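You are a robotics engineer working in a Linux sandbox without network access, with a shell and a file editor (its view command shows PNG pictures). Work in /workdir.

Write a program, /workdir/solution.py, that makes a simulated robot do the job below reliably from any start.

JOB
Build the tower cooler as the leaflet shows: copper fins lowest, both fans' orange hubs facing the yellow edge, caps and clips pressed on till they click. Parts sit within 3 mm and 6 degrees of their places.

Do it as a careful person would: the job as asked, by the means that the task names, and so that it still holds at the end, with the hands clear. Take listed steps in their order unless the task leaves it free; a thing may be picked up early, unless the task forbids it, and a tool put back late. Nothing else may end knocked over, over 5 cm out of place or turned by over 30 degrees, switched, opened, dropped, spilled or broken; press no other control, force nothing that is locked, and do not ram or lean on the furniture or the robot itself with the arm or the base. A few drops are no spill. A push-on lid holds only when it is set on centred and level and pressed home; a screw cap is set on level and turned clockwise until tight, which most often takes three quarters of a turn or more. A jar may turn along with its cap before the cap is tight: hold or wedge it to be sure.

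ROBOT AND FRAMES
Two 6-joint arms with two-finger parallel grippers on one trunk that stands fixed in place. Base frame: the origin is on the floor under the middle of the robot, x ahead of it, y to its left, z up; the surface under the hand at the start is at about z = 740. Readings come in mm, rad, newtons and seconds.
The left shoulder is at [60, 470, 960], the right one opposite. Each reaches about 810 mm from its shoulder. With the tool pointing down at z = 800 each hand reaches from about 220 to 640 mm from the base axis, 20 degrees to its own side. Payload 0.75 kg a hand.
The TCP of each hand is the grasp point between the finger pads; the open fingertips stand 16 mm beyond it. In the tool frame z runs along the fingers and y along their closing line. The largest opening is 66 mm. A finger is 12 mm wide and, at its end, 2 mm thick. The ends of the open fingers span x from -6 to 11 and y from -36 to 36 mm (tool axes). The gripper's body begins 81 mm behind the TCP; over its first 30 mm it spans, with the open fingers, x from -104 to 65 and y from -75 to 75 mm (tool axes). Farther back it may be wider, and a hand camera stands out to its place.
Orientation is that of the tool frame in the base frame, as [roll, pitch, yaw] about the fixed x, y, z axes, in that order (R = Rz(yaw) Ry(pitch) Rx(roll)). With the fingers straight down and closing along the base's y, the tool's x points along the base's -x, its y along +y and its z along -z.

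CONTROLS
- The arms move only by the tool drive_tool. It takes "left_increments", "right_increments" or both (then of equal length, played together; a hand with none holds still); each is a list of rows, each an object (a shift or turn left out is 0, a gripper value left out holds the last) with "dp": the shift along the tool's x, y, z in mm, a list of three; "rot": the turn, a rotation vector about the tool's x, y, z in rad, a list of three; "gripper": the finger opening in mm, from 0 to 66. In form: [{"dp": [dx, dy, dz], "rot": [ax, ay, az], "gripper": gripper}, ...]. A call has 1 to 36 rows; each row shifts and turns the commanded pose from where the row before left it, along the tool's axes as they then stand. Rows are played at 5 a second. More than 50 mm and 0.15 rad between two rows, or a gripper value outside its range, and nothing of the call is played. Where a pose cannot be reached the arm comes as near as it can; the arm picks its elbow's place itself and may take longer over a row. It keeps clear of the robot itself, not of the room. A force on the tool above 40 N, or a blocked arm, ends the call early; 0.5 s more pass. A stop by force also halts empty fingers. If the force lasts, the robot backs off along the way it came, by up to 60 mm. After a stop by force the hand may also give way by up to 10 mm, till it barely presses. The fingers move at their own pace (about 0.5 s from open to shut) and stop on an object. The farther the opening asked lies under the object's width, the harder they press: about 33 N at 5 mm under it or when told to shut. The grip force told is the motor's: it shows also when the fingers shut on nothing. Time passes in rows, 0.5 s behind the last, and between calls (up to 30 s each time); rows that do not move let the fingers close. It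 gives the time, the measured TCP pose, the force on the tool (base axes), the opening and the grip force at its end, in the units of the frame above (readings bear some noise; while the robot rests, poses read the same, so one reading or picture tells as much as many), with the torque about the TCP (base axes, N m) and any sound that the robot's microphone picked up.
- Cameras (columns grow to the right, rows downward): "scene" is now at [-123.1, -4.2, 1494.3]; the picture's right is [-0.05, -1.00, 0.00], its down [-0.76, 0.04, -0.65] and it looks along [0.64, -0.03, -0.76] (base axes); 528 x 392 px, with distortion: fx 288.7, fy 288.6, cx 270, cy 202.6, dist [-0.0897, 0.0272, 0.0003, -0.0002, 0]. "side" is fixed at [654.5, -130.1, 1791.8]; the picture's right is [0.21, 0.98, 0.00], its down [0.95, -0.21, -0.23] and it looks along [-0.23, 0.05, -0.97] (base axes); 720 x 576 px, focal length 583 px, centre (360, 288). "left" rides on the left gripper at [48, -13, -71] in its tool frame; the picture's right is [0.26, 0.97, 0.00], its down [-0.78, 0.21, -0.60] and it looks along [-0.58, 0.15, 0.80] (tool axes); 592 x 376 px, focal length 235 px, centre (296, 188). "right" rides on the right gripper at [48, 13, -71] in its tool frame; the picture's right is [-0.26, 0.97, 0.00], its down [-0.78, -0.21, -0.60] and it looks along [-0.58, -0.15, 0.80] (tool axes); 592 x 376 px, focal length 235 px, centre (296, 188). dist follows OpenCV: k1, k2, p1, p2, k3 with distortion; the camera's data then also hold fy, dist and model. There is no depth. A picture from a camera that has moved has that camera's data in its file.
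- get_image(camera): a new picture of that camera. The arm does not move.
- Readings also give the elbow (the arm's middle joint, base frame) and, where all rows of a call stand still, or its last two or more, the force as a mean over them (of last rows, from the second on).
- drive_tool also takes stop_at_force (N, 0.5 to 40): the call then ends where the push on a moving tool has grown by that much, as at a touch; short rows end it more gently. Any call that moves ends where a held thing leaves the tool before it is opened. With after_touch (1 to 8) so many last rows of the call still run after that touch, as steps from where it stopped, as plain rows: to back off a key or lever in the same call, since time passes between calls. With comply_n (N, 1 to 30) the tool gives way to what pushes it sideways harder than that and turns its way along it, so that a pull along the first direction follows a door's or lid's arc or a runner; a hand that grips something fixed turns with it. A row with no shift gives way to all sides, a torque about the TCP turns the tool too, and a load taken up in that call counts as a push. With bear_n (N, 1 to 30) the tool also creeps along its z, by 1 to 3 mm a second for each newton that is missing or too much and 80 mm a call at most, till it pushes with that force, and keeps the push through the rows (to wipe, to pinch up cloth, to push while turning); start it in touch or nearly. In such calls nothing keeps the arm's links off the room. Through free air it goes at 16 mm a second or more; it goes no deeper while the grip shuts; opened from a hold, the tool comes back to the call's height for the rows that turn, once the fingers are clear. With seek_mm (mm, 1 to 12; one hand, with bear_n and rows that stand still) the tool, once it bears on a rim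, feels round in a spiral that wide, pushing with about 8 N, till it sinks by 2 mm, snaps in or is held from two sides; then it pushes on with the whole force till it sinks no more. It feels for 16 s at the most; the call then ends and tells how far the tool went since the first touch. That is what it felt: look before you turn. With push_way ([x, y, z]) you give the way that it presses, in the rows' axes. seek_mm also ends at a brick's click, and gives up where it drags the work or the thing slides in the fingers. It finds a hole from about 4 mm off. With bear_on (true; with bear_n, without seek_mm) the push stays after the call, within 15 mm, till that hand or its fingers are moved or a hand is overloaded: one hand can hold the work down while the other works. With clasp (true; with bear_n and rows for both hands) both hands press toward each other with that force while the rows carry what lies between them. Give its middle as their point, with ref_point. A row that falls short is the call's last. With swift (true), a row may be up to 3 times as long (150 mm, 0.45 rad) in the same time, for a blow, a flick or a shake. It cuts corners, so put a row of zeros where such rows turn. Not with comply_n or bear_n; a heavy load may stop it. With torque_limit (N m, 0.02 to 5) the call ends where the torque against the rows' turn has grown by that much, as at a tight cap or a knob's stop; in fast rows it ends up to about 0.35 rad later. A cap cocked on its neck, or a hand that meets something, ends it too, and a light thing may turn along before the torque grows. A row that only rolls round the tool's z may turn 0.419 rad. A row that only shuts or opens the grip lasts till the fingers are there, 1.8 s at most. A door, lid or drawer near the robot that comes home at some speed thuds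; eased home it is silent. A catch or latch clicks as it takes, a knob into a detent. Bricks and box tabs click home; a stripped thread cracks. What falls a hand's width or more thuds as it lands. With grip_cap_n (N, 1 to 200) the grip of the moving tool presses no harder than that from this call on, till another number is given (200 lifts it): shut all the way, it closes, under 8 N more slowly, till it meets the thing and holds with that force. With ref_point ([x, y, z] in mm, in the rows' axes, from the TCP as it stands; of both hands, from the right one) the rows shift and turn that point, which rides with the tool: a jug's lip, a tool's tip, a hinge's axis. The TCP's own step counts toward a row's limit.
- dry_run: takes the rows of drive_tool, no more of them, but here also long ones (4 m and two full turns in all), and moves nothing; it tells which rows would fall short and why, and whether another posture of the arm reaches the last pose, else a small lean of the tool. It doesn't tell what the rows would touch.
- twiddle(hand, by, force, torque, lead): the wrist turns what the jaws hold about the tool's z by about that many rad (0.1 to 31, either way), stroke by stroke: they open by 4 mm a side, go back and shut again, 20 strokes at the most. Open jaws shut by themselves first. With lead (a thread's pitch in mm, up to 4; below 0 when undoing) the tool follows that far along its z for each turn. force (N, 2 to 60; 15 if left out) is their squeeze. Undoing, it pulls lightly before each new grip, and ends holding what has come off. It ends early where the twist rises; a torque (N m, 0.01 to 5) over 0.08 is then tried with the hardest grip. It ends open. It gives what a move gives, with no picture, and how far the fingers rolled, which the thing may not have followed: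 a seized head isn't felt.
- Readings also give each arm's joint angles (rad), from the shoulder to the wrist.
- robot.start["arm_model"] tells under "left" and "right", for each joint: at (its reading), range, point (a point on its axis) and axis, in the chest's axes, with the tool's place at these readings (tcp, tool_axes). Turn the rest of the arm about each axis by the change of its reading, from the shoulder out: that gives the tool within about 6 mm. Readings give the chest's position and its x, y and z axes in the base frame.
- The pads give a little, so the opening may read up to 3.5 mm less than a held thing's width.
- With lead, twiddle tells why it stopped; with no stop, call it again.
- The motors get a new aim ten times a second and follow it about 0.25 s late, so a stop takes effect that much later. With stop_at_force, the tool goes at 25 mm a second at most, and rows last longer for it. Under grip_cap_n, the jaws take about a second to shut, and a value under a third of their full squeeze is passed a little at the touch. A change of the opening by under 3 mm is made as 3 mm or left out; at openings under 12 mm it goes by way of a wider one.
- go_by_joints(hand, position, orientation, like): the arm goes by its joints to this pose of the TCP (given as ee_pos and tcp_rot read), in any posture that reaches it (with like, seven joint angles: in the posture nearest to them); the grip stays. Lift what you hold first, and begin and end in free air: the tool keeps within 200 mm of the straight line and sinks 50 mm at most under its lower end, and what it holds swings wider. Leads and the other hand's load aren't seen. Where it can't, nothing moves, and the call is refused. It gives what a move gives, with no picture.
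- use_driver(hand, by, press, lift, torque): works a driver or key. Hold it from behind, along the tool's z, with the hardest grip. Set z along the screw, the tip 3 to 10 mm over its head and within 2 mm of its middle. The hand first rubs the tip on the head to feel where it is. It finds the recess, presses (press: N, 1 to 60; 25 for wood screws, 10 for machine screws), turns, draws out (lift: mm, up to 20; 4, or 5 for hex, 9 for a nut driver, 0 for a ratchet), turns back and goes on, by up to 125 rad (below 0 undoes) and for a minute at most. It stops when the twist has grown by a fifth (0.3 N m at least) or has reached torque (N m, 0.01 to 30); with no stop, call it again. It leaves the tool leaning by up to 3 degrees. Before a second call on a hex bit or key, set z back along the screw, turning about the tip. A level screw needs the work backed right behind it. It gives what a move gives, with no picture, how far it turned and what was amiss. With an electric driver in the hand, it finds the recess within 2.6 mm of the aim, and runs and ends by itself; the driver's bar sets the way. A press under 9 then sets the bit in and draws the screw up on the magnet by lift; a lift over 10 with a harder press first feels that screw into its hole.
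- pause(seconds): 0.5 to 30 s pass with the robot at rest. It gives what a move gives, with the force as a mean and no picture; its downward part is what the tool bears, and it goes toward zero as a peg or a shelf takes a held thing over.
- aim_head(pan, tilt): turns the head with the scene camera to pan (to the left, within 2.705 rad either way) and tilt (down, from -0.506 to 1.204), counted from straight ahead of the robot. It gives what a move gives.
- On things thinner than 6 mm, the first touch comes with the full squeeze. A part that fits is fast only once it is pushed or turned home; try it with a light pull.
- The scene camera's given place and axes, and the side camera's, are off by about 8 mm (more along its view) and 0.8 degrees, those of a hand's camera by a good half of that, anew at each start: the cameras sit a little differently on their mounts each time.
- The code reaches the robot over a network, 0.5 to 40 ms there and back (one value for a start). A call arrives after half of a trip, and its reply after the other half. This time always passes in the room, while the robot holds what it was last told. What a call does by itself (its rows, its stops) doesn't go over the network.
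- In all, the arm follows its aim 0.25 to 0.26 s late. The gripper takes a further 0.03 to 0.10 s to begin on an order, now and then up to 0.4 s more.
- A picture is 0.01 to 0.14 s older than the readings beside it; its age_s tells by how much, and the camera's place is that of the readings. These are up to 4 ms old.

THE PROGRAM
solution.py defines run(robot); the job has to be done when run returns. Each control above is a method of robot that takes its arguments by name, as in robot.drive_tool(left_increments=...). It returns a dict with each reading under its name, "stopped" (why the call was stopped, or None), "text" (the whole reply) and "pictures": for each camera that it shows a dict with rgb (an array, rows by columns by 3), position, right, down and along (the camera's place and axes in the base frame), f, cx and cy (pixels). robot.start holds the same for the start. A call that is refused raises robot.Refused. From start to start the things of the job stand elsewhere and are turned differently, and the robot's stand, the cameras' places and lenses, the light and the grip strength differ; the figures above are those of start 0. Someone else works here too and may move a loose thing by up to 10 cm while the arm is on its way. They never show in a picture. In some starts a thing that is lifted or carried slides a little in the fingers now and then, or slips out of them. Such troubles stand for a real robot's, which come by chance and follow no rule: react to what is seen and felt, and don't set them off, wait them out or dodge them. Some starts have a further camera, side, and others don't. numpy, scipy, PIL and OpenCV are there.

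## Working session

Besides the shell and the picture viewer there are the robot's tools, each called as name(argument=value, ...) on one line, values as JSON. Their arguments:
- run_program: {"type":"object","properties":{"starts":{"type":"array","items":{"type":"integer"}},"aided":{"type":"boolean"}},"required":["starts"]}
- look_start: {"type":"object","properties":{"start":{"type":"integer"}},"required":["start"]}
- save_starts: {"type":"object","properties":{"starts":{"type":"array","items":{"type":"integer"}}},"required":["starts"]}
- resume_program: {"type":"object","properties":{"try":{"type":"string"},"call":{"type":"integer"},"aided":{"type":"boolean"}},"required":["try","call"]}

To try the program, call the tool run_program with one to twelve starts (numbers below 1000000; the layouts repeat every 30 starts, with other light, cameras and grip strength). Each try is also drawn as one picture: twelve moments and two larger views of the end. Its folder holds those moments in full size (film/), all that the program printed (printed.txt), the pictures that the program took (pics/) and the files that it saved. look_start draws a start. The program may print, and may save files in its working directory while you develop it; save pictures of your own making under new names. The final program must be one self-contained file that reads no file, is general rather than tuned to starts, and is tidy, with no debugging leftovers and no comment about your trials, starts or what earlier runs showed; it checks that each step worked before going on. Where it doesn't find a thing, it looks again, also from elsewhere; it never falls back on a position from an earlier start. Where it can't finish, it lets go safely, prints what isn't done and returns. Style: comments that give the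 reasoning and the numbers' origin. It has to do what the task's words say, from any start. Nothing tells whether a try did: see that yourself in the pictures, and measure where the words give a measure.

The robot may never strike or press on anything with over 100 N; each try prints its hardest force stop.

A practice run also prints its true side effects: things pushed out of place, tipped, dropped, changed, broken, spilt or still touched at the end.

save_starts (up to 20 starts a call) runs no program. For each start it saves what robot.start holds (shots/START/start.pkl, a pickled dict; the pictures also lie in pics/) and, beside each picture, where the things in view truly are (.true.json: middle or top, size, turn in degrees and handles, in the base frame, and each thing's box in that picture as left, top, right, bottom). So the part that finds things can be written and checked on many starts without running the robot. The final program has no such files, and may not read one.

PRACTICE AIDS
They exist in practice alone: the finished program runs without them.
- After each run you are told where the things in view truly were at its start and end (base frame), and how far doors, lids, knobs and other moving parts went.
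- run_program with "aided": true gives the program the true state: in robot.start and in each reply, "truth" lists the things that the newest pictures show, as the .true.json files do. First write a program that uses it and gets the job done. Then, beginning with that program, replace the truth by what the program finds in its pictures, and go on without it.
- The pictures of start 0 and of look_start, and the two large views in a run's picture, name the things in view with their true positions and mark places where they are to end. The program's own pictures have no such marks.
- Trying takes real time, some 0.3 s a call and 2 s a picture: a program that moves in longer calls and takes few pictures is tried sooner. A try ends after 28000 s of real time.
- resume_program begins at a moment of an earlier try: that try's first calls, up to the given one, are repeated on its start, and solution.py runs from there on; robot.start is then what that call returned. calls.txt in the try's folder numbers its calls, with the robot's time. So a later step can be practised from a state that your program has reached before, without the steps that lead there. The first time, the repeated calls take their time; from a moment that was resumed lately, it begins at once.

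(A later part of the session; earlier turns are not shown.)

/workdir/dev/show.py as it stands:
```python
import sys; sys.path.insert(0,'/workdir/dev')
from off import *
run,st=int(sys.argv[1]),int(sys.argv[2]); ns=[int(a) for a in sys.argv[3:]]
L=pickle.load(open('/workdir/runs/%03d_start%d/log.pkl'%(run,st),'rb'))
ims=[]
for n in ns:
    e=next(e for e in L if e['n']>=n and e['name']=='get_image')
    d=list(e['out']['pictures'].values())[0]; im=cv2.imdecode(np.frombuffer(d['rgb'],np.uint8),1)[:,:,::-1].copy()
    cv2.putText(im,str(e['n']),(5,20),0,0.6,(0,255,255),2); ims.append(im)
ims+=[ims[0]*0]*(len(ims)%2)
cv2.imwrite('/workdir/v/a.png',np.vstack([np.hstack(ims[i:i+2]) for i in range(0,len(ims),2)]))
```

run_program(starts=[79,80,81,82,83,84,85,86,87,88,89,90], aided=true)

```text
start 79: the program ran to its end; ended at 844 s after 576 calls; force stops 0; side effects: none; picture: runs/065_start79/film.png
truly, at the start (base frame, mm): cooler core middle [355.0, -71.0, 796.0], turned 32.0 degrees; fan cradle middle [325.0, -247.0, 751.0], turned -89.0 degrees; copper fin pack middle [464.0, 109.0, 759.0], turned -76.0 degrees; copper fin pack middle [510.0, 232.0, 759.0], turned -76.0 degrees; aluminium fin pack middle [365.0, 195.0, 759.0], turned -76.0 degrees; aluminium fin pack middle [537.0, 127.0, 759.0], turned -76.0 degrees; aluminium fin pack middle [392.0, 90.0, 759.0], turned -76.0 degrees; aluminium fin pack middle [438.0, 214.0, 759.0], turned -76.0 degrees; top cover middle [640.0, -406.0, 744.0], turned 21.0 degrees; cooler fan middle [499.0, -229.0, 780.0], turned -130.0 degrees; cooler fan middle [503.0, -107.0, 780.0], turned -153.0 degrees; pipe cap middle [422.0, -444.0, 754.0], turned 42.0 degrees; pipe cap middle [405.0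, -209.0, 746.0], turned -111.0 degrees; pipe cap middle [491.0, -433.0, 746.0], turned -60.0 degrees; pipe cap middle [572.0, -66.0, 746.0], turned 26.0 degrees; fan clip middle [488.0, -509.0, 746.0], turned -81.0 degrees
truly, at the end (base frame, mm): cooler core middle [322.0, -25.0, 796.0], turned 49.0 degrees; fan cradle middle [322.0, -25.0, 779.0], turned -131.0 degrees; copper fin pack middle [322.0, -26.0, 788.0], turned -131.0 degrees; copper fin pack middle [322.0, -26.0, 797.0], turned -131.0 degrees; aluminium fin pack middle [322.0, -26.0, 814.0], turned -132.0 degrees; aluminium fin pack middle [322.0, -25.0, 830.0], turned -131.0 degrees; aluminium fin pack middle [322.0, -26.0, 805.0], turned -132.0 degrees; aluminium fin pack middle [322.0, -25.0, 822.0], turned -131.0 degrees; top cover middle [322.0, -25.0, 839.0], turned 49.0 degrees; cooler fan middle [349.0, -48.0, 817.0], turned 49.0 degrees; cooler fan middle [295.0, -2.0, 817.0], turned 49.0 degrees; pipe cap middle [320.0, -46.0, 850.0], turned 96.0 degrees; pipe cap middle [302.0, -30.0, 850.0], turned -92.0 degrees; pipe cap middle [342.0, -21.0, 850.0], turned -10.0 degrees; pipe cap middle [324.0, -5.0, 850.0], turned 46.0 degrees; fan clip middle [300.0, -51.0, 856.0], turned -131.0 degrees
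576 built 16 cpu 72

start 80: the program ran to its end; ended at 535 s after 326 calls; force stops 0; side effects: none; picture: runs/065_start80/film.png
truly, at the start (base frame, mm): cooler core middle [518.0, -21.0, 796.0], turned 170.0 degrees; fan cradle middle [532.0, -192.0, 751.0], turned 93.0 degrees; copper fin pack middle [420.0, 160.0, 759.0], turned -111.0 degrees; copper fin pack middle [529.0, 234.0, 759.0], turned -111.0 degrees; aluminium fin pack middle [389.0, 288.0, 759.0], turned -111.0 degrees; aluminium fin pack middle [490.0, 133.0, 759.0], turned -111.0 degrees; aluminium fin pack middle [350.0, 187.0, 759.0], turned -111.0 degrees; aluminium fin pack middle [459.0, 261.0, 759.0], turned -111.0 degrees; top cover middle [361.0, -113.0, 744.0], turned 162.0 degrees; cooler fan middle [585.0, -313.0, 780.0], turned -18.0 degrees; cooler fan middle [581.0, -442.0, 780.0], turned -12.0 degrees; pipe cap middle [465.0, -111.0, 746.0], turned -8.0 degrees; pipe cap middle [676.0, -270.0, 746.0], turned -106.0 degrees; pipe cap middle [344.0, -404.0, 746.0], turned 33.0 degrees; pipe cap middle [464.0, -430.0, 746.0], turned -139.0 degrees; fan clip middle [309.0, -328.0, 746.0], turned -155.0 degrees
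truly, at the end (base frame, mm): cooler core middle [340.0, -12.0, 796.0], turned 161.0 degrees; fan cradle middle [340.0, -13.0, 779.0], turned -19.0 degrees; copper fin pack middle [419.0, 161.0, 759.0], turned -113.0 degrees; copper fin pack middle [341.0, -13.0, 788.0], turned -19.0 degrees; aluminium fin pack middle [389.0, 288.0, 759.0], turned -111.0 degrees; aluminium fin pack middle [490.0, 133.0, 759.0], turned -111.0 degrees; aluminium fin pack middle [350.0, 187.0, 759.0], turned -111.0 degrees; aluminium fin pack middle [459.0, 261.0, 759.0], turned -111.0 degrees; top cover middle [311.0, -193.0, 744.0], turned -120.0 degrees; cooler fan middle [585.0, -313.0, 780.0], turned -18.0 degrees; cooler fan middle [581.0, -442.0, 780.0], turned -12.0 degrees; pipe cap middle [465.0, -111.0, 746.0], turned -8.0 degrees; pipe cap middle [676.0, -270.0, 746.0], turned -106.0 degrees; pipe cap middle [344.0, -404.0, 746.0], turned 33.0 degrees; pipe cap middle [464.0, -430.0, 746.0], turned -139.0 degrees; fan clip middle [309.0, -328.0, 746.0], turned -155.0 degrees
284 Once more, as the copper sits oddly in the fingers.
285 Once more, as the left arm stopped in row 1 (left hand): the held thing left the tool.
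318 FAIL no copper can be found that lies fit for a grip
326 built 2 cpu 54

start 81: the program ran to its end; ended at 1016 s after 665 calls; force stops 0; side effects: none; picture: runs/065_start81/film.png
truly, at the start (base frame, mm): cooler core middle [512.0, 26.0, 796.0], turned -74.0 degrees; fan cradle middle [462.0, -128.0, 751.0], turned 4.0 degrees; copper fin pack middle [508.0, 200.0, 759.0], turned -103.0 degrees; copper fin pack middle [605.0, 289.0, 759.0], turned -103.0 degrees; aluminium fin pack middle [459.0, 322.0, 759.0], turned -103.0 degrees; aluminium fin pack middle [581.0, 184.0, 759.0], turned -103.0 degrees; aluminium fin pack middle [435.0, 217.0, 759.0], turned -103.0 degrees; aluminium fin pack middle [532.0, 306.0, 759.0], turned -103.0 degrees; top cover middle [595.0, -173.0, 744.0], turned -8.0 degrees; cooler fan middle [603.0, -257.0, 780.0], turned 41.0 degrees; cooler fan middle [701.0, -300.0, 780.0], turned -156.0 degrees; pipe cap middle [409.0, -49.0, 746.0], turned -126.0 degrees; pipe cap middle [313.0, -107.0, 746.0], turned -12.0 degrees; pipe cap middle [631.0, -120.0, 746.0], turned 91.0 degrees; pipe cap middle [534.0, -276.0, 746.0], turned -143.0 degrees; fan clip middle [597.0, -387.0, 746.0], turned -165.0 degrees
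truly, at the end (base frame, mm): cooler core middle [350.0, -17.0, 796.0], turned -48.0 degrees; fan cradle middle [350.0, -17.0, 779.0], turned 133.0 degrees; copper fin pack middle [350.0, -17.0, 788.0], turned -47.0 degrees; copper fin pack middle [350.0, -17.0, 797.0], turned -47.0 degrees; aluminium fin pack middle [350.0, -17.0, 814.0], turned -47.0 degrees; aluminium fin pack middle [350.0, -17.0, 830.0], turned -47.0 degrees; aluminium fin pack middle [350.0, -17.0, 805.0], turned -47.0 degrees; aluminium fin pack middle [350.0, -17.0, 822.0], turned -48.0 degrees; top cover middle [350.0, -17.0, 839.0], turned 133.0 degrees; cooler fan middle [324.0, -41.0, 817.0], turned -47.0 degrees; cooler fan middle [375.0, 7.0, 817.0], turned -47.0 degrees; pipe cap middle [353.0, -38.0, 850.0], turned -172.0 degrees; pipe cap middle [347.0, 4.0, 850.0], turned 124.0 degrees; pipe cap middle [370.0, -22.0, 850.0], turned 121.0 degrees; fan clip middle [327.0, 8.0, 856.0], turned 133.0 degrees; fan clip middle [373.0, -42.0, 856.0], turned 133.0 degrees
665 built 16 cpu 98

start 82: the program ran to its end; ended at 1443 s after 989 calls; force stops 0; side effects: none; picture: runs/065_start82/film.png
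truly, at the start (base frame, mm): cooler core middle [537.0, 32.0, 796.0], turned -90.0 degrees; fan cradle middle [476.0, -117.0, 751.0], turned 151.0 degrees; copper fin pack middle [523.0, 202.0, 759.0], turned -95.0 degrees; copper fin pack middle [608.0, 302.0, 759.0], turned -95.0 degrees; aluminium fin pack middle [458.0, 316.0, 759.0], turned -95.0 degrees; aluminium fin pack middle [597.0, 195.0, 759.0], turned -95.0 degrees; aluminium fin pack middle [448.0, 209.0, 759.0], turned -95.0 degrees; aluminium fin pack middle [533.0, 309.0, 759.0], turned -95.0 degrees; top cover middle [602.0, -87.0, 744.0], turned -178.0 degrees; cooler fan middle [430.0, 82.0, 780.0], turned -63.0 degrees; cooler fan middle [634.0, -198.0, 780.0], turned 123.0 degrees; pipe cap middle [462.0, -252.0, 754.0], turned -61.0 degrees; pipe cap middle [446.0, -16.0, 746.0], turned -176.0 degrees; pipe cap middle [370.0, -110.0, 746.0], turned -36.0 degrees; pipe cap middle [593.0, -83.0, 754.0], turned -153.0 degrees; fan clip middle [687.0, -340.0, 746.0], turned -39.0 degrees
truly, at the end (base frame, mm): cooler core middle [356.0, -19.0, 796.0], turned -63.0 degrees; fan cradle middle [356.0, -19.0, 779.0], turned -63.0 degrees; copper fin pack middle [356.0, -19.0, 788.0], turned -63.0 degrees; copper fin pack middle [356.0, -19.0, 797.0], turned -63.0 degrees; aluminium fin pack middle [356.0, -19.0, 814.0], turned -63.0 degrees; aluminium fin pack middle [356.0, -19.0, 830.0], turned -63.0 degrees; aluminium fin pack middle [356.0, -19.0, 805.0], turned -63.0 degrees; aluminium fin pack middle [356.0, -19.0, 822.0], turned -63.0 degrees; top cover middle [356.0, -19.0, 839.0], turned -63.0 degrees; cooler fan middle [325.0, -34.0, 817.0], turned -63.0 degrees; cooler fan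 middle [388.0, -3.0, 817.0], turned -63.0 degrees; pipe cap middle [359.0, 2.0, 850.0], turned -36.0 degrees; pipe cap middle [338.0, -9.0, 850.0], turned -167.0 degrees; pipe cap middle [374.0, -29.0, 850.0], turned -73.0 degrees; pipe cap middle [353.0, -40.0, 850.0], turned -142.0 degrees; fan clip middle [372.0, -49.0, 856.0], turned 117.0 degrees
540 Once more, as the aluminium does not go onto the rods.
989 built 16 cpu 154

start 83: the program ran to its end; ended at 1494 s after 981 calls; force stops 0; side effects: none; picture: runs/065_start83/film.png
truly, at the start (base frame, mm): cooler core middle [560.0, -25.0, 796.0], turned -1.0 degrees; fan cradle middle [481.0, -173.0, 751.0], turned -17.0 degrees; copper fin pack middle [428.0, 157.0, 759.0], turned -91.0 degrees; copper fin pack middle [504.0, 264.0, 759.0], turned -91.0 degrees; aluminium fin pack middle [354.0, 266.0, 759.0], turned -91.0 degrees; aluminium fin pack middle [503.0, 156.0, 759.0], turned -91.0 degrees; aluminium fin pack middle [353.0, 158.0, 759.0], turned -91.0 degrees; aluminium fin pack middle [429.0, 265.0, 759.0], turned -91.0 degrees; top cover middle [274.0, -138.0, 744.0], turned 54.0 degrees; cooler fan middle [275.0, -287.0, 780.0], turned -116.0 degrees; cooler fan middle [638.0, -430.0, 780.0], turned 133.0 degrees; pipe cap middle [286.0, -421.0, 746.0], turned 154.0 degrees; pipe cap middle [561.0, -271.0, 746.0], turned -43.0 degrees; pipe cap middle [684.0, -337.0, 746.0], turned 0.0 degrees; pipe cap middle [517.0, -404.0, 746.0], turned 32.0 degrees; fan clip middle [393.0, -24.0, 746.0], turned 80.0 degrees
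truly, at the end (base frame, mm): cooler core middle [353.0, -3.0, 796.0], turned 29.0 degrees; fan cradle middle [353.0, -4.0, 779.0], turned 29.0 degrees; copper fin pack middle [353.0, -4.0, 788.0], turned 29.0 degrees; copper fin pack middle [353.0, -4.0, 797.0], turned 29.0 degrees; aluminium fin pack middle [353.0, -3.0, 822.0], turned 29.0 degrees; aluminium fin pack middle [353.0, -4.0, 814.0], turned 29.0 degrees; aluminium fin pack middle [353.0, -4.0, 805.0], turned 29.0 degrees; aluminium fin pack middle [353.0, -3.0, 830.0], turned 29.0 degrees; top cover middle [353.0, -4.0, 839.0], turned 29.0 degrees; cooler fan middle [370.0, -35.0, 817.0], turned 29.0 degrees; cooler fan middle [336.0, 26.0, 817.0], turned 29.0 degrees; pipe cap middle [344.0, -22.0, 850.0], turned -166.0 degrees; pipe cap middle [374.0, -6.0, 850.0], turned -3.0 degrees; pipe cap middle [362.0, 15.0, 850.0], turned 43.0 degrees; pipe cap middle [332.0, -1.0, 850.0], turned 74.0 degrees; fan clip middle [383.0, 13.0, 856.0], turned -151.0 degrees
207 Once more, as the core is not where it was.
981 built 16 cpu 156

start 84: the program ran to its end; ended at 1021 s after 715 calls; force stops 0; side effects: none; picture: runs/065_start84/film.png
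truly, at the start (base frame, mm): cooler core middle [452.0, 4.0, 796.0], turned -93.0 degrees; fan cradle middle [412.0, -133.0, 751.0], turned -87.0 degrees; copper fin pack middle [388.0, 203.0, 759.0], turned -76.0 degrees; copper fin pack middle [434.0, 326.0, 759.0], turned -76.0 degrees; aluminium fin pack middle [289.0, 290.0, 759.0], turned -76.0 degrees; aluminium fin pack middle [460.0, 221.0, 759.0], turned -76.0 degrees; aluminium fin pack middle [315.0, 185.0, 759.0], turned -76.0 degrees; aluminium fin pack middle [361.0, 308.0, 759.0], turned -76.0 degrees; top cover middle [557.0, -33.0, 744.0], turned -93.0 degrees; cooler fan middle [305.0, 17.0, 780.0], turned -139.0 degrees; cooler fan middle [531.0, -146.0, 780.0], turned -23.0 degrees; pipe cap middle [368.0, -224.0, 754.0], turned -165.0 degrees; pipe cap middle [332.0, -58.0, 746.0], turned -164.0 degrees; pipe cap middle [602.0, -310.0, 746.0], turned -112.0 degrees; pipe cap middle [604.0, -95.0, 746.0], turned 13.0 degrees; fan clip middle [536.0, -254.0, 746.0], turned -159.0 degrees
truly, at the end (base frame, mm): cooler core middle [345.0, 11.0, 796.0], turned -108.0 degrees; fan cradle middle [345.0, 11.0, 779.0], turned -107.0 degrees; copper fin pack middle [345.0, 11.0, 788.0], turned -108.0 degrees; copper fin pack middle [345.0, 11.0, 797.0], turned -108.0 degrees; aluminium fin pack middle [345.0, 11.0, 814.0], turned -108.0 degrees; aluminium fin pack middle [345.0, 11.0, 822.0], turned -108.0 degrees; aluminium fin pack middle [345.0, 11.0, 805.0], turned -108.0 degrees; aluminium fin pack middle [345.0, 11.0, 830.0], turned -108.0 degrees; top cover middle [345.0, 11.0, 839.0], turned -108.0 degrees; cooler fan middle [311.0, 21.0, 817.0], turned -107.0 degrees; cooler fan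 middle [379.0, 0.0, 817.0], turned -107.0 degrees; pipe cap middle [361.0, 24.0, 850.0], turned 116.0 degrees; pipe cap middle [328.0, -2.0, 850.0], turned -168.0 degrees; pipe cap middle [338.0, 31.0, 850.0], turned -71.0 degrees; pipe cap middle [351.0, -9.0, 850.0], turned 38.0 degrees; fan clip middle [355.0, 43.0, 856.0], turned 73.0 degrees
715 built 16 cpu 94

start 85: the program ran to its end; ended at 1331 s after 887 calls; force stops 0; side effects: none; picture: runs/065_start85/film.png
truly, at the start (base frame, mm): cooler core middle [572.0, 127.0, 796.0], turned -36.0 degrees; fan cradle middle [356.0, -35.0, 751.0], turned 172.0 degrees; copper fin pack middle [451.0, 306.0, 759.0], turned -107.0 degrees; copper fin pack middle [554.0, 388.0, 759.0], turned -107.0 degrees; aluminium fin pack middle [411.0, 431.0, 759.0], turned -107.0 degrees; aluminium fin pack middle [523.0, 284.0, 759.0], turned -107.0 degrees; aluminium fin pack middle [380.0, 328.0, 759.0], turned -107.0 degrees; aluminium fin pack middle [482.0, 409.0, 759.0], turned -107.0 degrees; top cover middle [492.0, -40.0, 744.0], turned -121.0 degrees; cooler fan middle [450.0, 74.0, 780.0], turned -76.0 degrees; cooler fan middle [713.0, -169.0, 780.0], turned 16.0 degrees; pipe cap middle [409.0, -167.0, 754.0], turned 73.0 degrees; pipe cap middle [324.0, 171.0, 746.0], turned -95.0 degrees; pipe cap middle [276.0, -164.0, 746.0], turned 133.0 degrees; pipe cap middle [348.0, 72.0, 746.0], turned -177.0 degrees; fan clip middle [425.0, -288.0, 746.0], turned 82.0 degrees
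truly, at the end (base frame, mm): cooler core middle [335.0, 3.0, 796.0], turned -83.0 degrees; fan cradle middle [335.0, 3.0, 779.0], turned -82.0 degrees; copper fin pack middle [335.0, 3.0, 797.0], turned -83.0 degrees; copper fin pack middle [335.0, 3.0, 788.0], turned 98.0 degrees; aluminium fin pack middle [335.0, 3.0, 805.0], turned 98.0 degrees; aluminium fin pack middle [335.0, 3.0, 830.0], turned -83.0 degrees; aluminium fin pack middle [335.0, 4.0, 822.0], turned -83.0 degrees; aluminium fin pack middle [335.0, 3.0, 814.0], turned 97.0 degrees; top cover middle [335.0, 4.0, 839.0], turned -83.0 degrees; cooler fan middle [300.0, -1.0, 817.0], turned -82.0 degrees; cooler fan middle [370.0, 8.0, 817.0], turned -83.0 degrees; pipe cap middle [321.0, 19.0, 850.0], turned 96.0 degrees; pipe cap middle [345.0, 22.0, 850.0], turned -101.0 degrees; pipe cap middle [349.0, -12.0, 850.0], turned 127.0 degrees; pipe cap middle [325.0, -15.0, 850.0], turned 177.0 degrees; fan clip middle [339.0, -30.0, 856.0], turned -83.0 degrees
214 Once more, as the fingers met something beside the core.
380 Once more, as the right arm stopped in row 6 (right hand): the held thing left the tool.
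887 built 16 cpu 136

start 86: the program ran to its end; ended at 1136 s after 801 calls; force stops 0; side effects: none; picture: runs/065_start86/film.png
truly, at the start (base frame, mm): cooler core middle [462.0, -34.0, 796.0], turned -93.0 degrees; fan cradle middle [610.0, -23.0, 751.0], turned -3.0 degrees; copper fin pack middle [445.0, 144.0, 759.0], turned -80.0 degrees; copper fin pack middle [500.0, 263.0, 759.0], turned -80.0 degrees; aluminium fin pack middle [352.0, 237.0, 759.0], turned -80.0 degrees; aluminium fin pack middle [519.0, 157.0, 759.0], turned -80.0 degrees; aluminium fin pack middle [371.0, 131.0, 759.0], turned -80.0 degrees; aluminium fin pack middle [426.0, 250.0, 759.0], turned -80.0 degrees; top cover middle [568.0, -398.0, 744.0], turned 132.0 degrees; cooler fan middle [370.0, -172.0, 780.0], turned -12.0 degrees; cooler fan middle [692.0, -295.0, 780.0], turned -123.0 degrees; pipe cap middle [582.0, -180.0, 746.0], turned 66.0 degrees; pipe cap middle [488.0, -190.0, 746.0], turned 174.0 degrees; pipe cap middle [346.0, -426.0, 746.0], turned -6.0 degrees; pipe cap middle [620.0, -178.0, 746.0], turned -5.0 degrees; fan clip middle [288.0, -5.0, 746.0], turned 178.0 degrees
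truly, at the end (base frame, mm): cooler core middle [329.0, 0.0, 796.0], turned -91.0 degrees; fan cradle middle [329.0, 0.0, 779.0], turned 90.0 degrees; copper fin pack middle [329.0, 0.0, 788.0], turned -90.0 degrees; copper fin pack middle [329.0, 0.0, 797.0], turned -91.0 degrees; aluminium fin pack middle [329.0, 0.0, 814.0], turned -91.0 degrees; aluminium fin pack middle [329.0, 0.0, 822.0], turned -91.0 degrees; aluminium fin pack middle [329.0, 0.0, 805.0], turned -91.0 degrees; aluminium fin pack middle [329.0, 0.0, 830.0], turned -91.0 degrees; top cover middle [329.0, 0.0, 839.0], turned -91.0 degrees; cooler fan middle [294.0, 0.0, 817.0], turned -90.0 degrees; cooler fan middle [365.0, 0.0, 817.0], turned -91.0 degrees; pipe cap middle [341.0, 17.0, 850.0], turned 95.0 degrees; pipe cap middle [317.0, 17.0, 850.0], turned -157.0 degrees; pipe cap middle [317.0, -17.0, 850.0], turned 53.0 degrees; pipe cap middle [341.0, -17.0, 850.0], turned 24.0 degrees; fan clip middle [330.0, 34.0, 856.0], turned 90.0 degrees
55 Once more, as the clip is not where it was.
286 Once more, as the left arm stopped in row 7 (left hand): the held thing left the tool.
801 built 16 cpu 103

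start 87: the program ran to its end; ended at 1200 s after 811 calls; force stops 0; side effects: none; picture: runs/065_start87/film.png
truly, at the start (base frame, mm): cooler core middle [546.0, 22.0, 796.0], turned -179.0 degrees; fan cradle middle [453.0, -144.0, 751.0], turned -92.0 degrees; copper fin pack middle [393.0, 164.0, 759.0], turned -97.0 degrees; copper fin pack middle [481.0, 262.0, 759.0], turned -97.0 degrees; aluminium fin pack middle [332.0, 281.0, 759.0], turned -97.0 degrees; aluminium fin pack middle [467.0, 155.0, 759.0], turned -97.0 degrees; aluminium fin pack middle [318.0, 174.0, 759.0], turned -97.0 degrees; aluminium fin pack middle [407.0, 271.0, 759.0], turned -97.0 degrees; top cover middle [389.0, -5.0, 744.0], turned -129.0 degrees; cooler fan middle [578.0, -168.0, 780.0], turned -45.0 degrees; cooler fan middle [587.0, -362.0, 780.0], turned -31.0 degrees; pipe cap middle [291.0, -203.0, 746.0], turned -142.0 degrees; pipe cap middle [375.0, -332.0, 746.0], turned -95.0 degrees; pipe cap middle [651.0, -217.0, 746.0], turned 131.0 degrees; pipe cap middle [598.0, -280.0, 746.0], turned -111.0 degrees; fan clip middle [430.0, -278.0, 754.0], turned 87.0 degrees
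truly, at the end (base frame, mm): cooler core middle [360.0, -5.0, 796.0], turned -131.0 degrees; fan cradle middle [360.0, -5.0, 779.0], turned -131.0 degrees; copper fin pack middle [360.0, -5.0, 788.0], turned -131.0 degrees; copper fin pack middle [361.0, -5.0, 797.0], turned -131.0 degrees; aluminium fin pack middle [360.0, -4.0, 822.0], turned -131.0 degrees; aluminium fin pack middle [360.0, -5.0, 814.0], turned -131.0 degrees; aluminium fin pack middle [360.0, -5.0, 805.0], turned -131.0 degrees; aluminium fin pack middle [360.0, -5.0, 830.0], turned -131.0 degrees; top cover middle [360.0, -4.0, 839.0], turned -131.0 degrees; cooler fan middle [387.0, -28.0, 817.0], turned -131.0 degrees; cooler fan middle [333.0, 18.0, 817.0], turned -131.0 degrees; pipe cap middle [362.0, 16.0, 850.0], turned -125.0 degrees; pipe cap middle [358.0, -26.0, 850.0], turned -101.0 degrees; pipe cap middle [380.0, 0.0, 850.0], turned 148.0 degrees; pipe cap middle [340.0, -10.0, 850.0], turned -63.0 degrees; fan clip middle [338.0, -31.0, 856.0], turned -131.0 degrees
461 Once more, as the cap lies otherwise than it seemed.
541 Once more, as the cap is not where it was.
728 Once more, as the fingers met something beside the clip.
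737 Once more, as the fingers met something beside the clip.
811 built 16 cpu 114

start 88: the program ran to its end; ended at 1307 s after 880 calls; force stops 0; side effects: none; picture: runs/065_start88/film.png
truly, at the start (base frame, mm): cooler core middle [504.0, 58.0, 796.0], turned 71.0 degrees; fan cradle middle [324.0, -60.0, 751.0], turned 131.0 degrees; copper fin pack middle [428.0, 259.0, 759.0], turned -112.0 degrees; copper fin pack middle [538.0, 332.0, 759.0], turned -112.0 degrees; aluminium fin pack middle [398.0, 387.0, 759.0], turned -112.0 degrees; aluminium fin pack middle [497.0, 231.0, 759.0], turned -112.0 degrees; aluminium fin pack middle [358.0, 287.0, 759.0], turned -112.0 degrees; aluminium fin pack middle [468.0, 360.0, 759.0], turned -112.0 degrees; top cover middle [539.0, -97.0, 744.0], turned -104.0 degrees; cooler fan middle [531.0, -237.0, 780.0], turned 44.0 degrees; cooler fan middle [439.0, -99.0, 780.0], turned 114.0 degrees; pipe cap middle [391.0, -330.0, 746.0], turned -159.0 degrees; pipe cap middle [378.0, -265.0, 754.0], turned 44.0 degrees; pipe cap middle [546.0, -97.0, 754.0], turned 17.0 degrees; pipe cap middle [275.0, -170.0, 746.0], turned -145.0 degrees; fan clip middle [679.0, -202.0, 746.0], turned 128.0 degrees
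truly, at the end (base frame, mm): cooler core middle [346.0, 3.0, 796.0], turned 70.0 degrees; fan cradle middle [347.0, 3.0, 779.0], turned 70.0 degrees; copper fin pack middle [346.0, 3.0, 788.0], turned -110.0 degrees; copper fin pack middle [346.0, 3.0, 797.0], turned 70.0 degrees; aluminium fin pack middle [346.0, 3.0, 822.0], turned 70.0 degrees; aluminium fin pack middle [346.0, 3.0, 814.0], turned -110.0 degrees; aluminium fin pack middle [346.0, 3.0, 805.0], turned -110.0 degrees; aluminium fin pack middle [346.0, 3.0, 830.0], turned 70.0 degrees; top cover middle [346.0, 3.0, 839.0], turned -110.0 degrees; cooler fan middle [313.0, 15.0, 817.0], turned 70.0 degrees; cooler fan middle [379.0, -9.0, 817.0], turned 70.0 degrees; pipe cap middle [341.0, 23.0, 850.0], turned -81.0 degrees; pipe cap middle [363.0, 15.0, 850.0], turned 72.0 degrees; pipe cap middle [352.0, -17.0, 850.0], turned 40.0 degrees; pipe cap middle [329.0, -9.0, 850.0], turned -139.0 degrees; fan clip middle [358.0, 35.0, 856.0], turned 71.0 degrees
189 Once more, as the core is not where it was.
569 Once more, as the cap lies otherwise than it seemed.
880 built 16 cpu 121

start 89: the program ran to its end; ended at 996 s after 677 calls; force stops 0; side effects: none; picture: runs/065_start89/film.png
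truly, at the start (base frame, mm): cooler core middle [416.0, -22.0, 796.0], turned -104.0 degrees; fan cradle middle [428.0, -186.0, 751.0], turned -180.0 degrees; copper fin pack middle [410.0, 150.0, 759.0], turned -83.0 degrees; copper fin pack middle [472.0, 266.0, 759.0], turned -83.0 degrees; aluminium fin pack middle [323.0, 248.0, 759.0], turned -83.0 degrees; aluminium fin pack middle [485.0, 159.0, 759.0], turned -83.0 degrees; aluminium fin pack middle [336.0, 141.0, 759.0], turned -83.0 degrees; aluminium fin pack middle [397.0, 257.0, 759.0], turned -83.0 degrees; top cover middle [560.0, -27.0, 744.0], turned 7.0 degrees; cooler fan middle [523.0, -271.0, 780.0], turned 73.0 degrees; cooler fan middle [527.0, -378.0, 780.0], turned 75.0 degrees; pipe cap middle [444.0, -435.0, 746.0], turned 101.0 degrees; pipe cap middle [535.0, -9.0, 754.0], turned 178.0 degrees; pipe cap middle [533.0, -171.0, 746.0], turned 172.0 degrees; pipe cap middle [545.0, -36.0, 754.0], turned -113.0 degrees; fan clip middle [281.0, -353.0, 746.0], turned -28.0 degrees
truly, at the end (base frame, mm): cooler core middle [343.0, 3.0, 796.0], turned -97.0 degrees; fan cradle middle [343.0, 3.0, 779.0], turned -96.0 degrees; copper fin pack middle [343.0, 3.0, 788.0], turned -97.0 degrees; copper fin pack middle [343.0, 4.0, 797.0], turned -97.0 degrees; aluminium fin pack middle [343.0, 4.0, 814.0], turned -97.0 degrees; aluminium fin pack middle [343.0, 4.0, 822.0], turned -97.0 degrees; aluminium fin pack middle [343.0, 4.0, 805.0], turned -97.0 degrees; aluminium fin pack middle [343.0, 4.0, 830.0], turned -97.0 degrees; top cover middle [343.0, 4.0, 839.0], turned 83.0 degrees; cooler fan middle [378.0, 0.0, 817.0], turned -97.0 degrees; cooler fan middle [308.0, 7.0, 817.0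], turned -96.0 degrees; pipe cap middle [357.0, 19.0, 850.0], turned 155.0 degrees; pipe cap middle [333.0, 22.0, 850.0], turned -175.0 degrees; pipe cap middle [329.0, -12.0, 850.0], turned -164.0 degrees; pipe cap middle [353.0, -15.0, 850.0], turned -106.0 degrees; fan clip middle [347.0, 37.0, 856.0], turned -97.0 degrees
677 built 16 cpu 96

start 90: the program ran to its end; ended at 921 s after 630 calls; force stops 0; side effects: none; picture: runs/065_start90/film.png
truly, at the start (base frame, mm): cooler core middle [403.0, -77.0, 796.0], turned -84.0 degrees; fan cradle middle [518.0, -254.0, 751.0], turned -66.0 degrees; copper fin pack middle [432.0, 110.0, 759.0], turned -79.0 degrees; copper fin pack middle [485.0, 231.0, 759.0], turned -79.0 degrees; aluminium fin pack middle [338.0, 202.0, 759.0], turned -79.0 degrees; aluminium fin pack middle [506.0, 125.0, 759.0], turned -79.0 degrees; aluminium fin pack middle [359.0, 96.0, 759.0], turned -79.0 degrees; aluminium fin pack middle [411.0, 216.0, 759.0], turned -79.0 degrees; top cover middle [566.0, -87.0, 744.0], turned 158.0 degrees; cooler fan middle [311.0, -354.0, 780.0], turned -81.0 degrees; cooler fan middle [697.0, -383.0, 780.0], turned -149.0 degrees; pipe cap middle [460.0, -477.0, 754.0], turned -30.0 degrees; pipe cap middle [699.0, -233.0, 746.0], turned 47.0 degrees; pipe cap middle [387.0, -494.0, 746.0], turned -125.0 degrees; pipe cap middle [360.0, -434.0, 746.0], turned -169.0 degrees; fan clip middle [461.0, -392.0, 754.0], turned 172.0 degrees
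truly, at the end (base frame, mm): cooler core middle [376.0, -35.0, 796.0], turned -79.0 degrees; fan cradle middle [376.0, -35.0, 779.0], turned -79.0 degrees; copper fin pack middle [376.0, -35.0, 788.0], turned -79.0 degrees; copper fin pack middle [376.0, -35.0, 797.0], turned -79.0 degrees; aluminium fin pack middle [376.0, -35.0, 822.0], turned -79.0 degrees; aluminium fin pack middle [376.0, -35.0, 814.0], turned -79.0 degrees; aluminium fin pack middle [376.0, -35.0, 805.0], turned -79.0 degrees; aluminium fin pack middle [376.0, -35.0, 830.0], turned -79.0 degrees; top cover middle [376.0, -35.0, 839.0], turned -79.0 degrees; cooler fan middle [342.0, -43.0, 817.0], turned -79.0 degrees; cooler fan middle [410.0, -29.0, 817.0], turned -79.0 degrees; pipe cap middle [361.0, -21.0, 850.0], turned 28.0 degrees; pipe cap middle [392.0, -49.0, 850.0], turned 90.0 degrees; pipe cap middle [368.0, -54.0, 850.0], turned -68.0 degrees; pipe cap middle [385.0, -16.0, 850.0], turned -127.0 degrees; fan clip middle [383.0, -68.0, 856.0], turned 101.0 degrees
630 built 16 cpu 93
```

```bash
cd /workdir; awk '$1>=262' runs/065_start80/debug.txt | cut -c1-200 | head -70; python dev/show.py 65 80 276 278 282 284 286 289
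```

```text
 268    hover h 2 miss [0.9  0.29 3.47]
 269    sinks to 75.0: 76.8 [ 0.09  0.15 -0.25  0.19  0.14] False
 270    sinks to -3.0: 0.2 [ 0.22  0.07 -0.3   0.08  0.1 ] False
 273    measure core 0.83 413 [-0.    0.91 -0.31  0.27  0.03 -0.27] [0.33 0.14 0.42]
 273    over_seat cradle 0.85 165 0 [ 0.18 -0.48  0.37  0.4  -0.95  0.08]
 273    near [ 0.18 -0.48  0.37  0.4  -0.95  0.08]
 273   STEP 1 copper
 276    measure copper 0.85 208 [ 0.95 -0.43  0.91 -0.04  0.01  0.06] [1. 1.]
 278    measure copper 0.91 208 [-0.07  0.06 -0.25  0.01  0.05 -0.04] [1.   0.97]
 282    pick copper left pitch 0 skew 0 miss [-1.18 -0.48  1.05] width 42.9 44.1 32.7
 284    load copper 0.14 177 [-0.49 -0.09  0.18 -0.08 -0.02  1.2 ]
 284 Once more, as the copper sits oddly in the fingers.
 285 Once more, as the left arm stopped in row 1 (left hand): the held thing left the tool.
 288    measure copper 0.85 208 [ 0.89 -0.76  1.06  0.04  0.09  0.07] [1. 1.]
 290    measure copper 0.92 207 [ 0.17  0.07 -0.32 -0.02  0.04  0.01] [1.   0.97]
 294    pick copper left pitch 0 skew 0 miss [ 0.14 -0.74  1.8 ] width 42.9 44.1 33.3
 296    load copper 0.89 188 [ 0.18 -0.03 -0.23 -0.24  0.46  0.36]
 298    load copper 0.76 188 [-0.1  -0.06 -0.4   0.28 -0.04 -0.08]
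 298    measure core 0.77 312 [ 0.03 -1.16  0.8   0.24  0.12 -0.02] [0.5  0.14 0.42]
 304    hover h 3 miss [-0.24  0.11  2.09]
 305    sinks to 59.0: 67.5 [-0.68 -2.09  0.5  -0.15 -0.18] False
 308    load copper 0.76 188 [ 0.15  0.05  0.2  -0.22 -0.26  0.01]
 308    measure core 0.81 397 [-0.35  0.71 -0.22  0.32  0.02  0.15] [0.17 0.43 0.42]
 313    hover h 4.5 miss [0.08 0.25 4.94]
 314    sinks to 59.0: 59.9 [-0.11 -0.52  0.25  0.21  0.01] False
 315    sinks to -3.0: 0.3 [-0.14  0.27  0.19 -0.11  0.07] False
 318    measure core 0.66 473 [ 0.77 -0.65 -0.24 -0.27 -0.2  -0.3 ] [1.   0.14 0.33]
 318    over_seat copper 0.9 95 0 [-0.81  0.51  0.34 -0.27  0.71  0.2 ]
 318    near [-0.81  0.51  0.34 -0.27  0.71  0.2 ]
 318   STEP 2 copper
 318 FAIL no copper can be found that lies fit for a grip
 326 built 2 cpu 54
```

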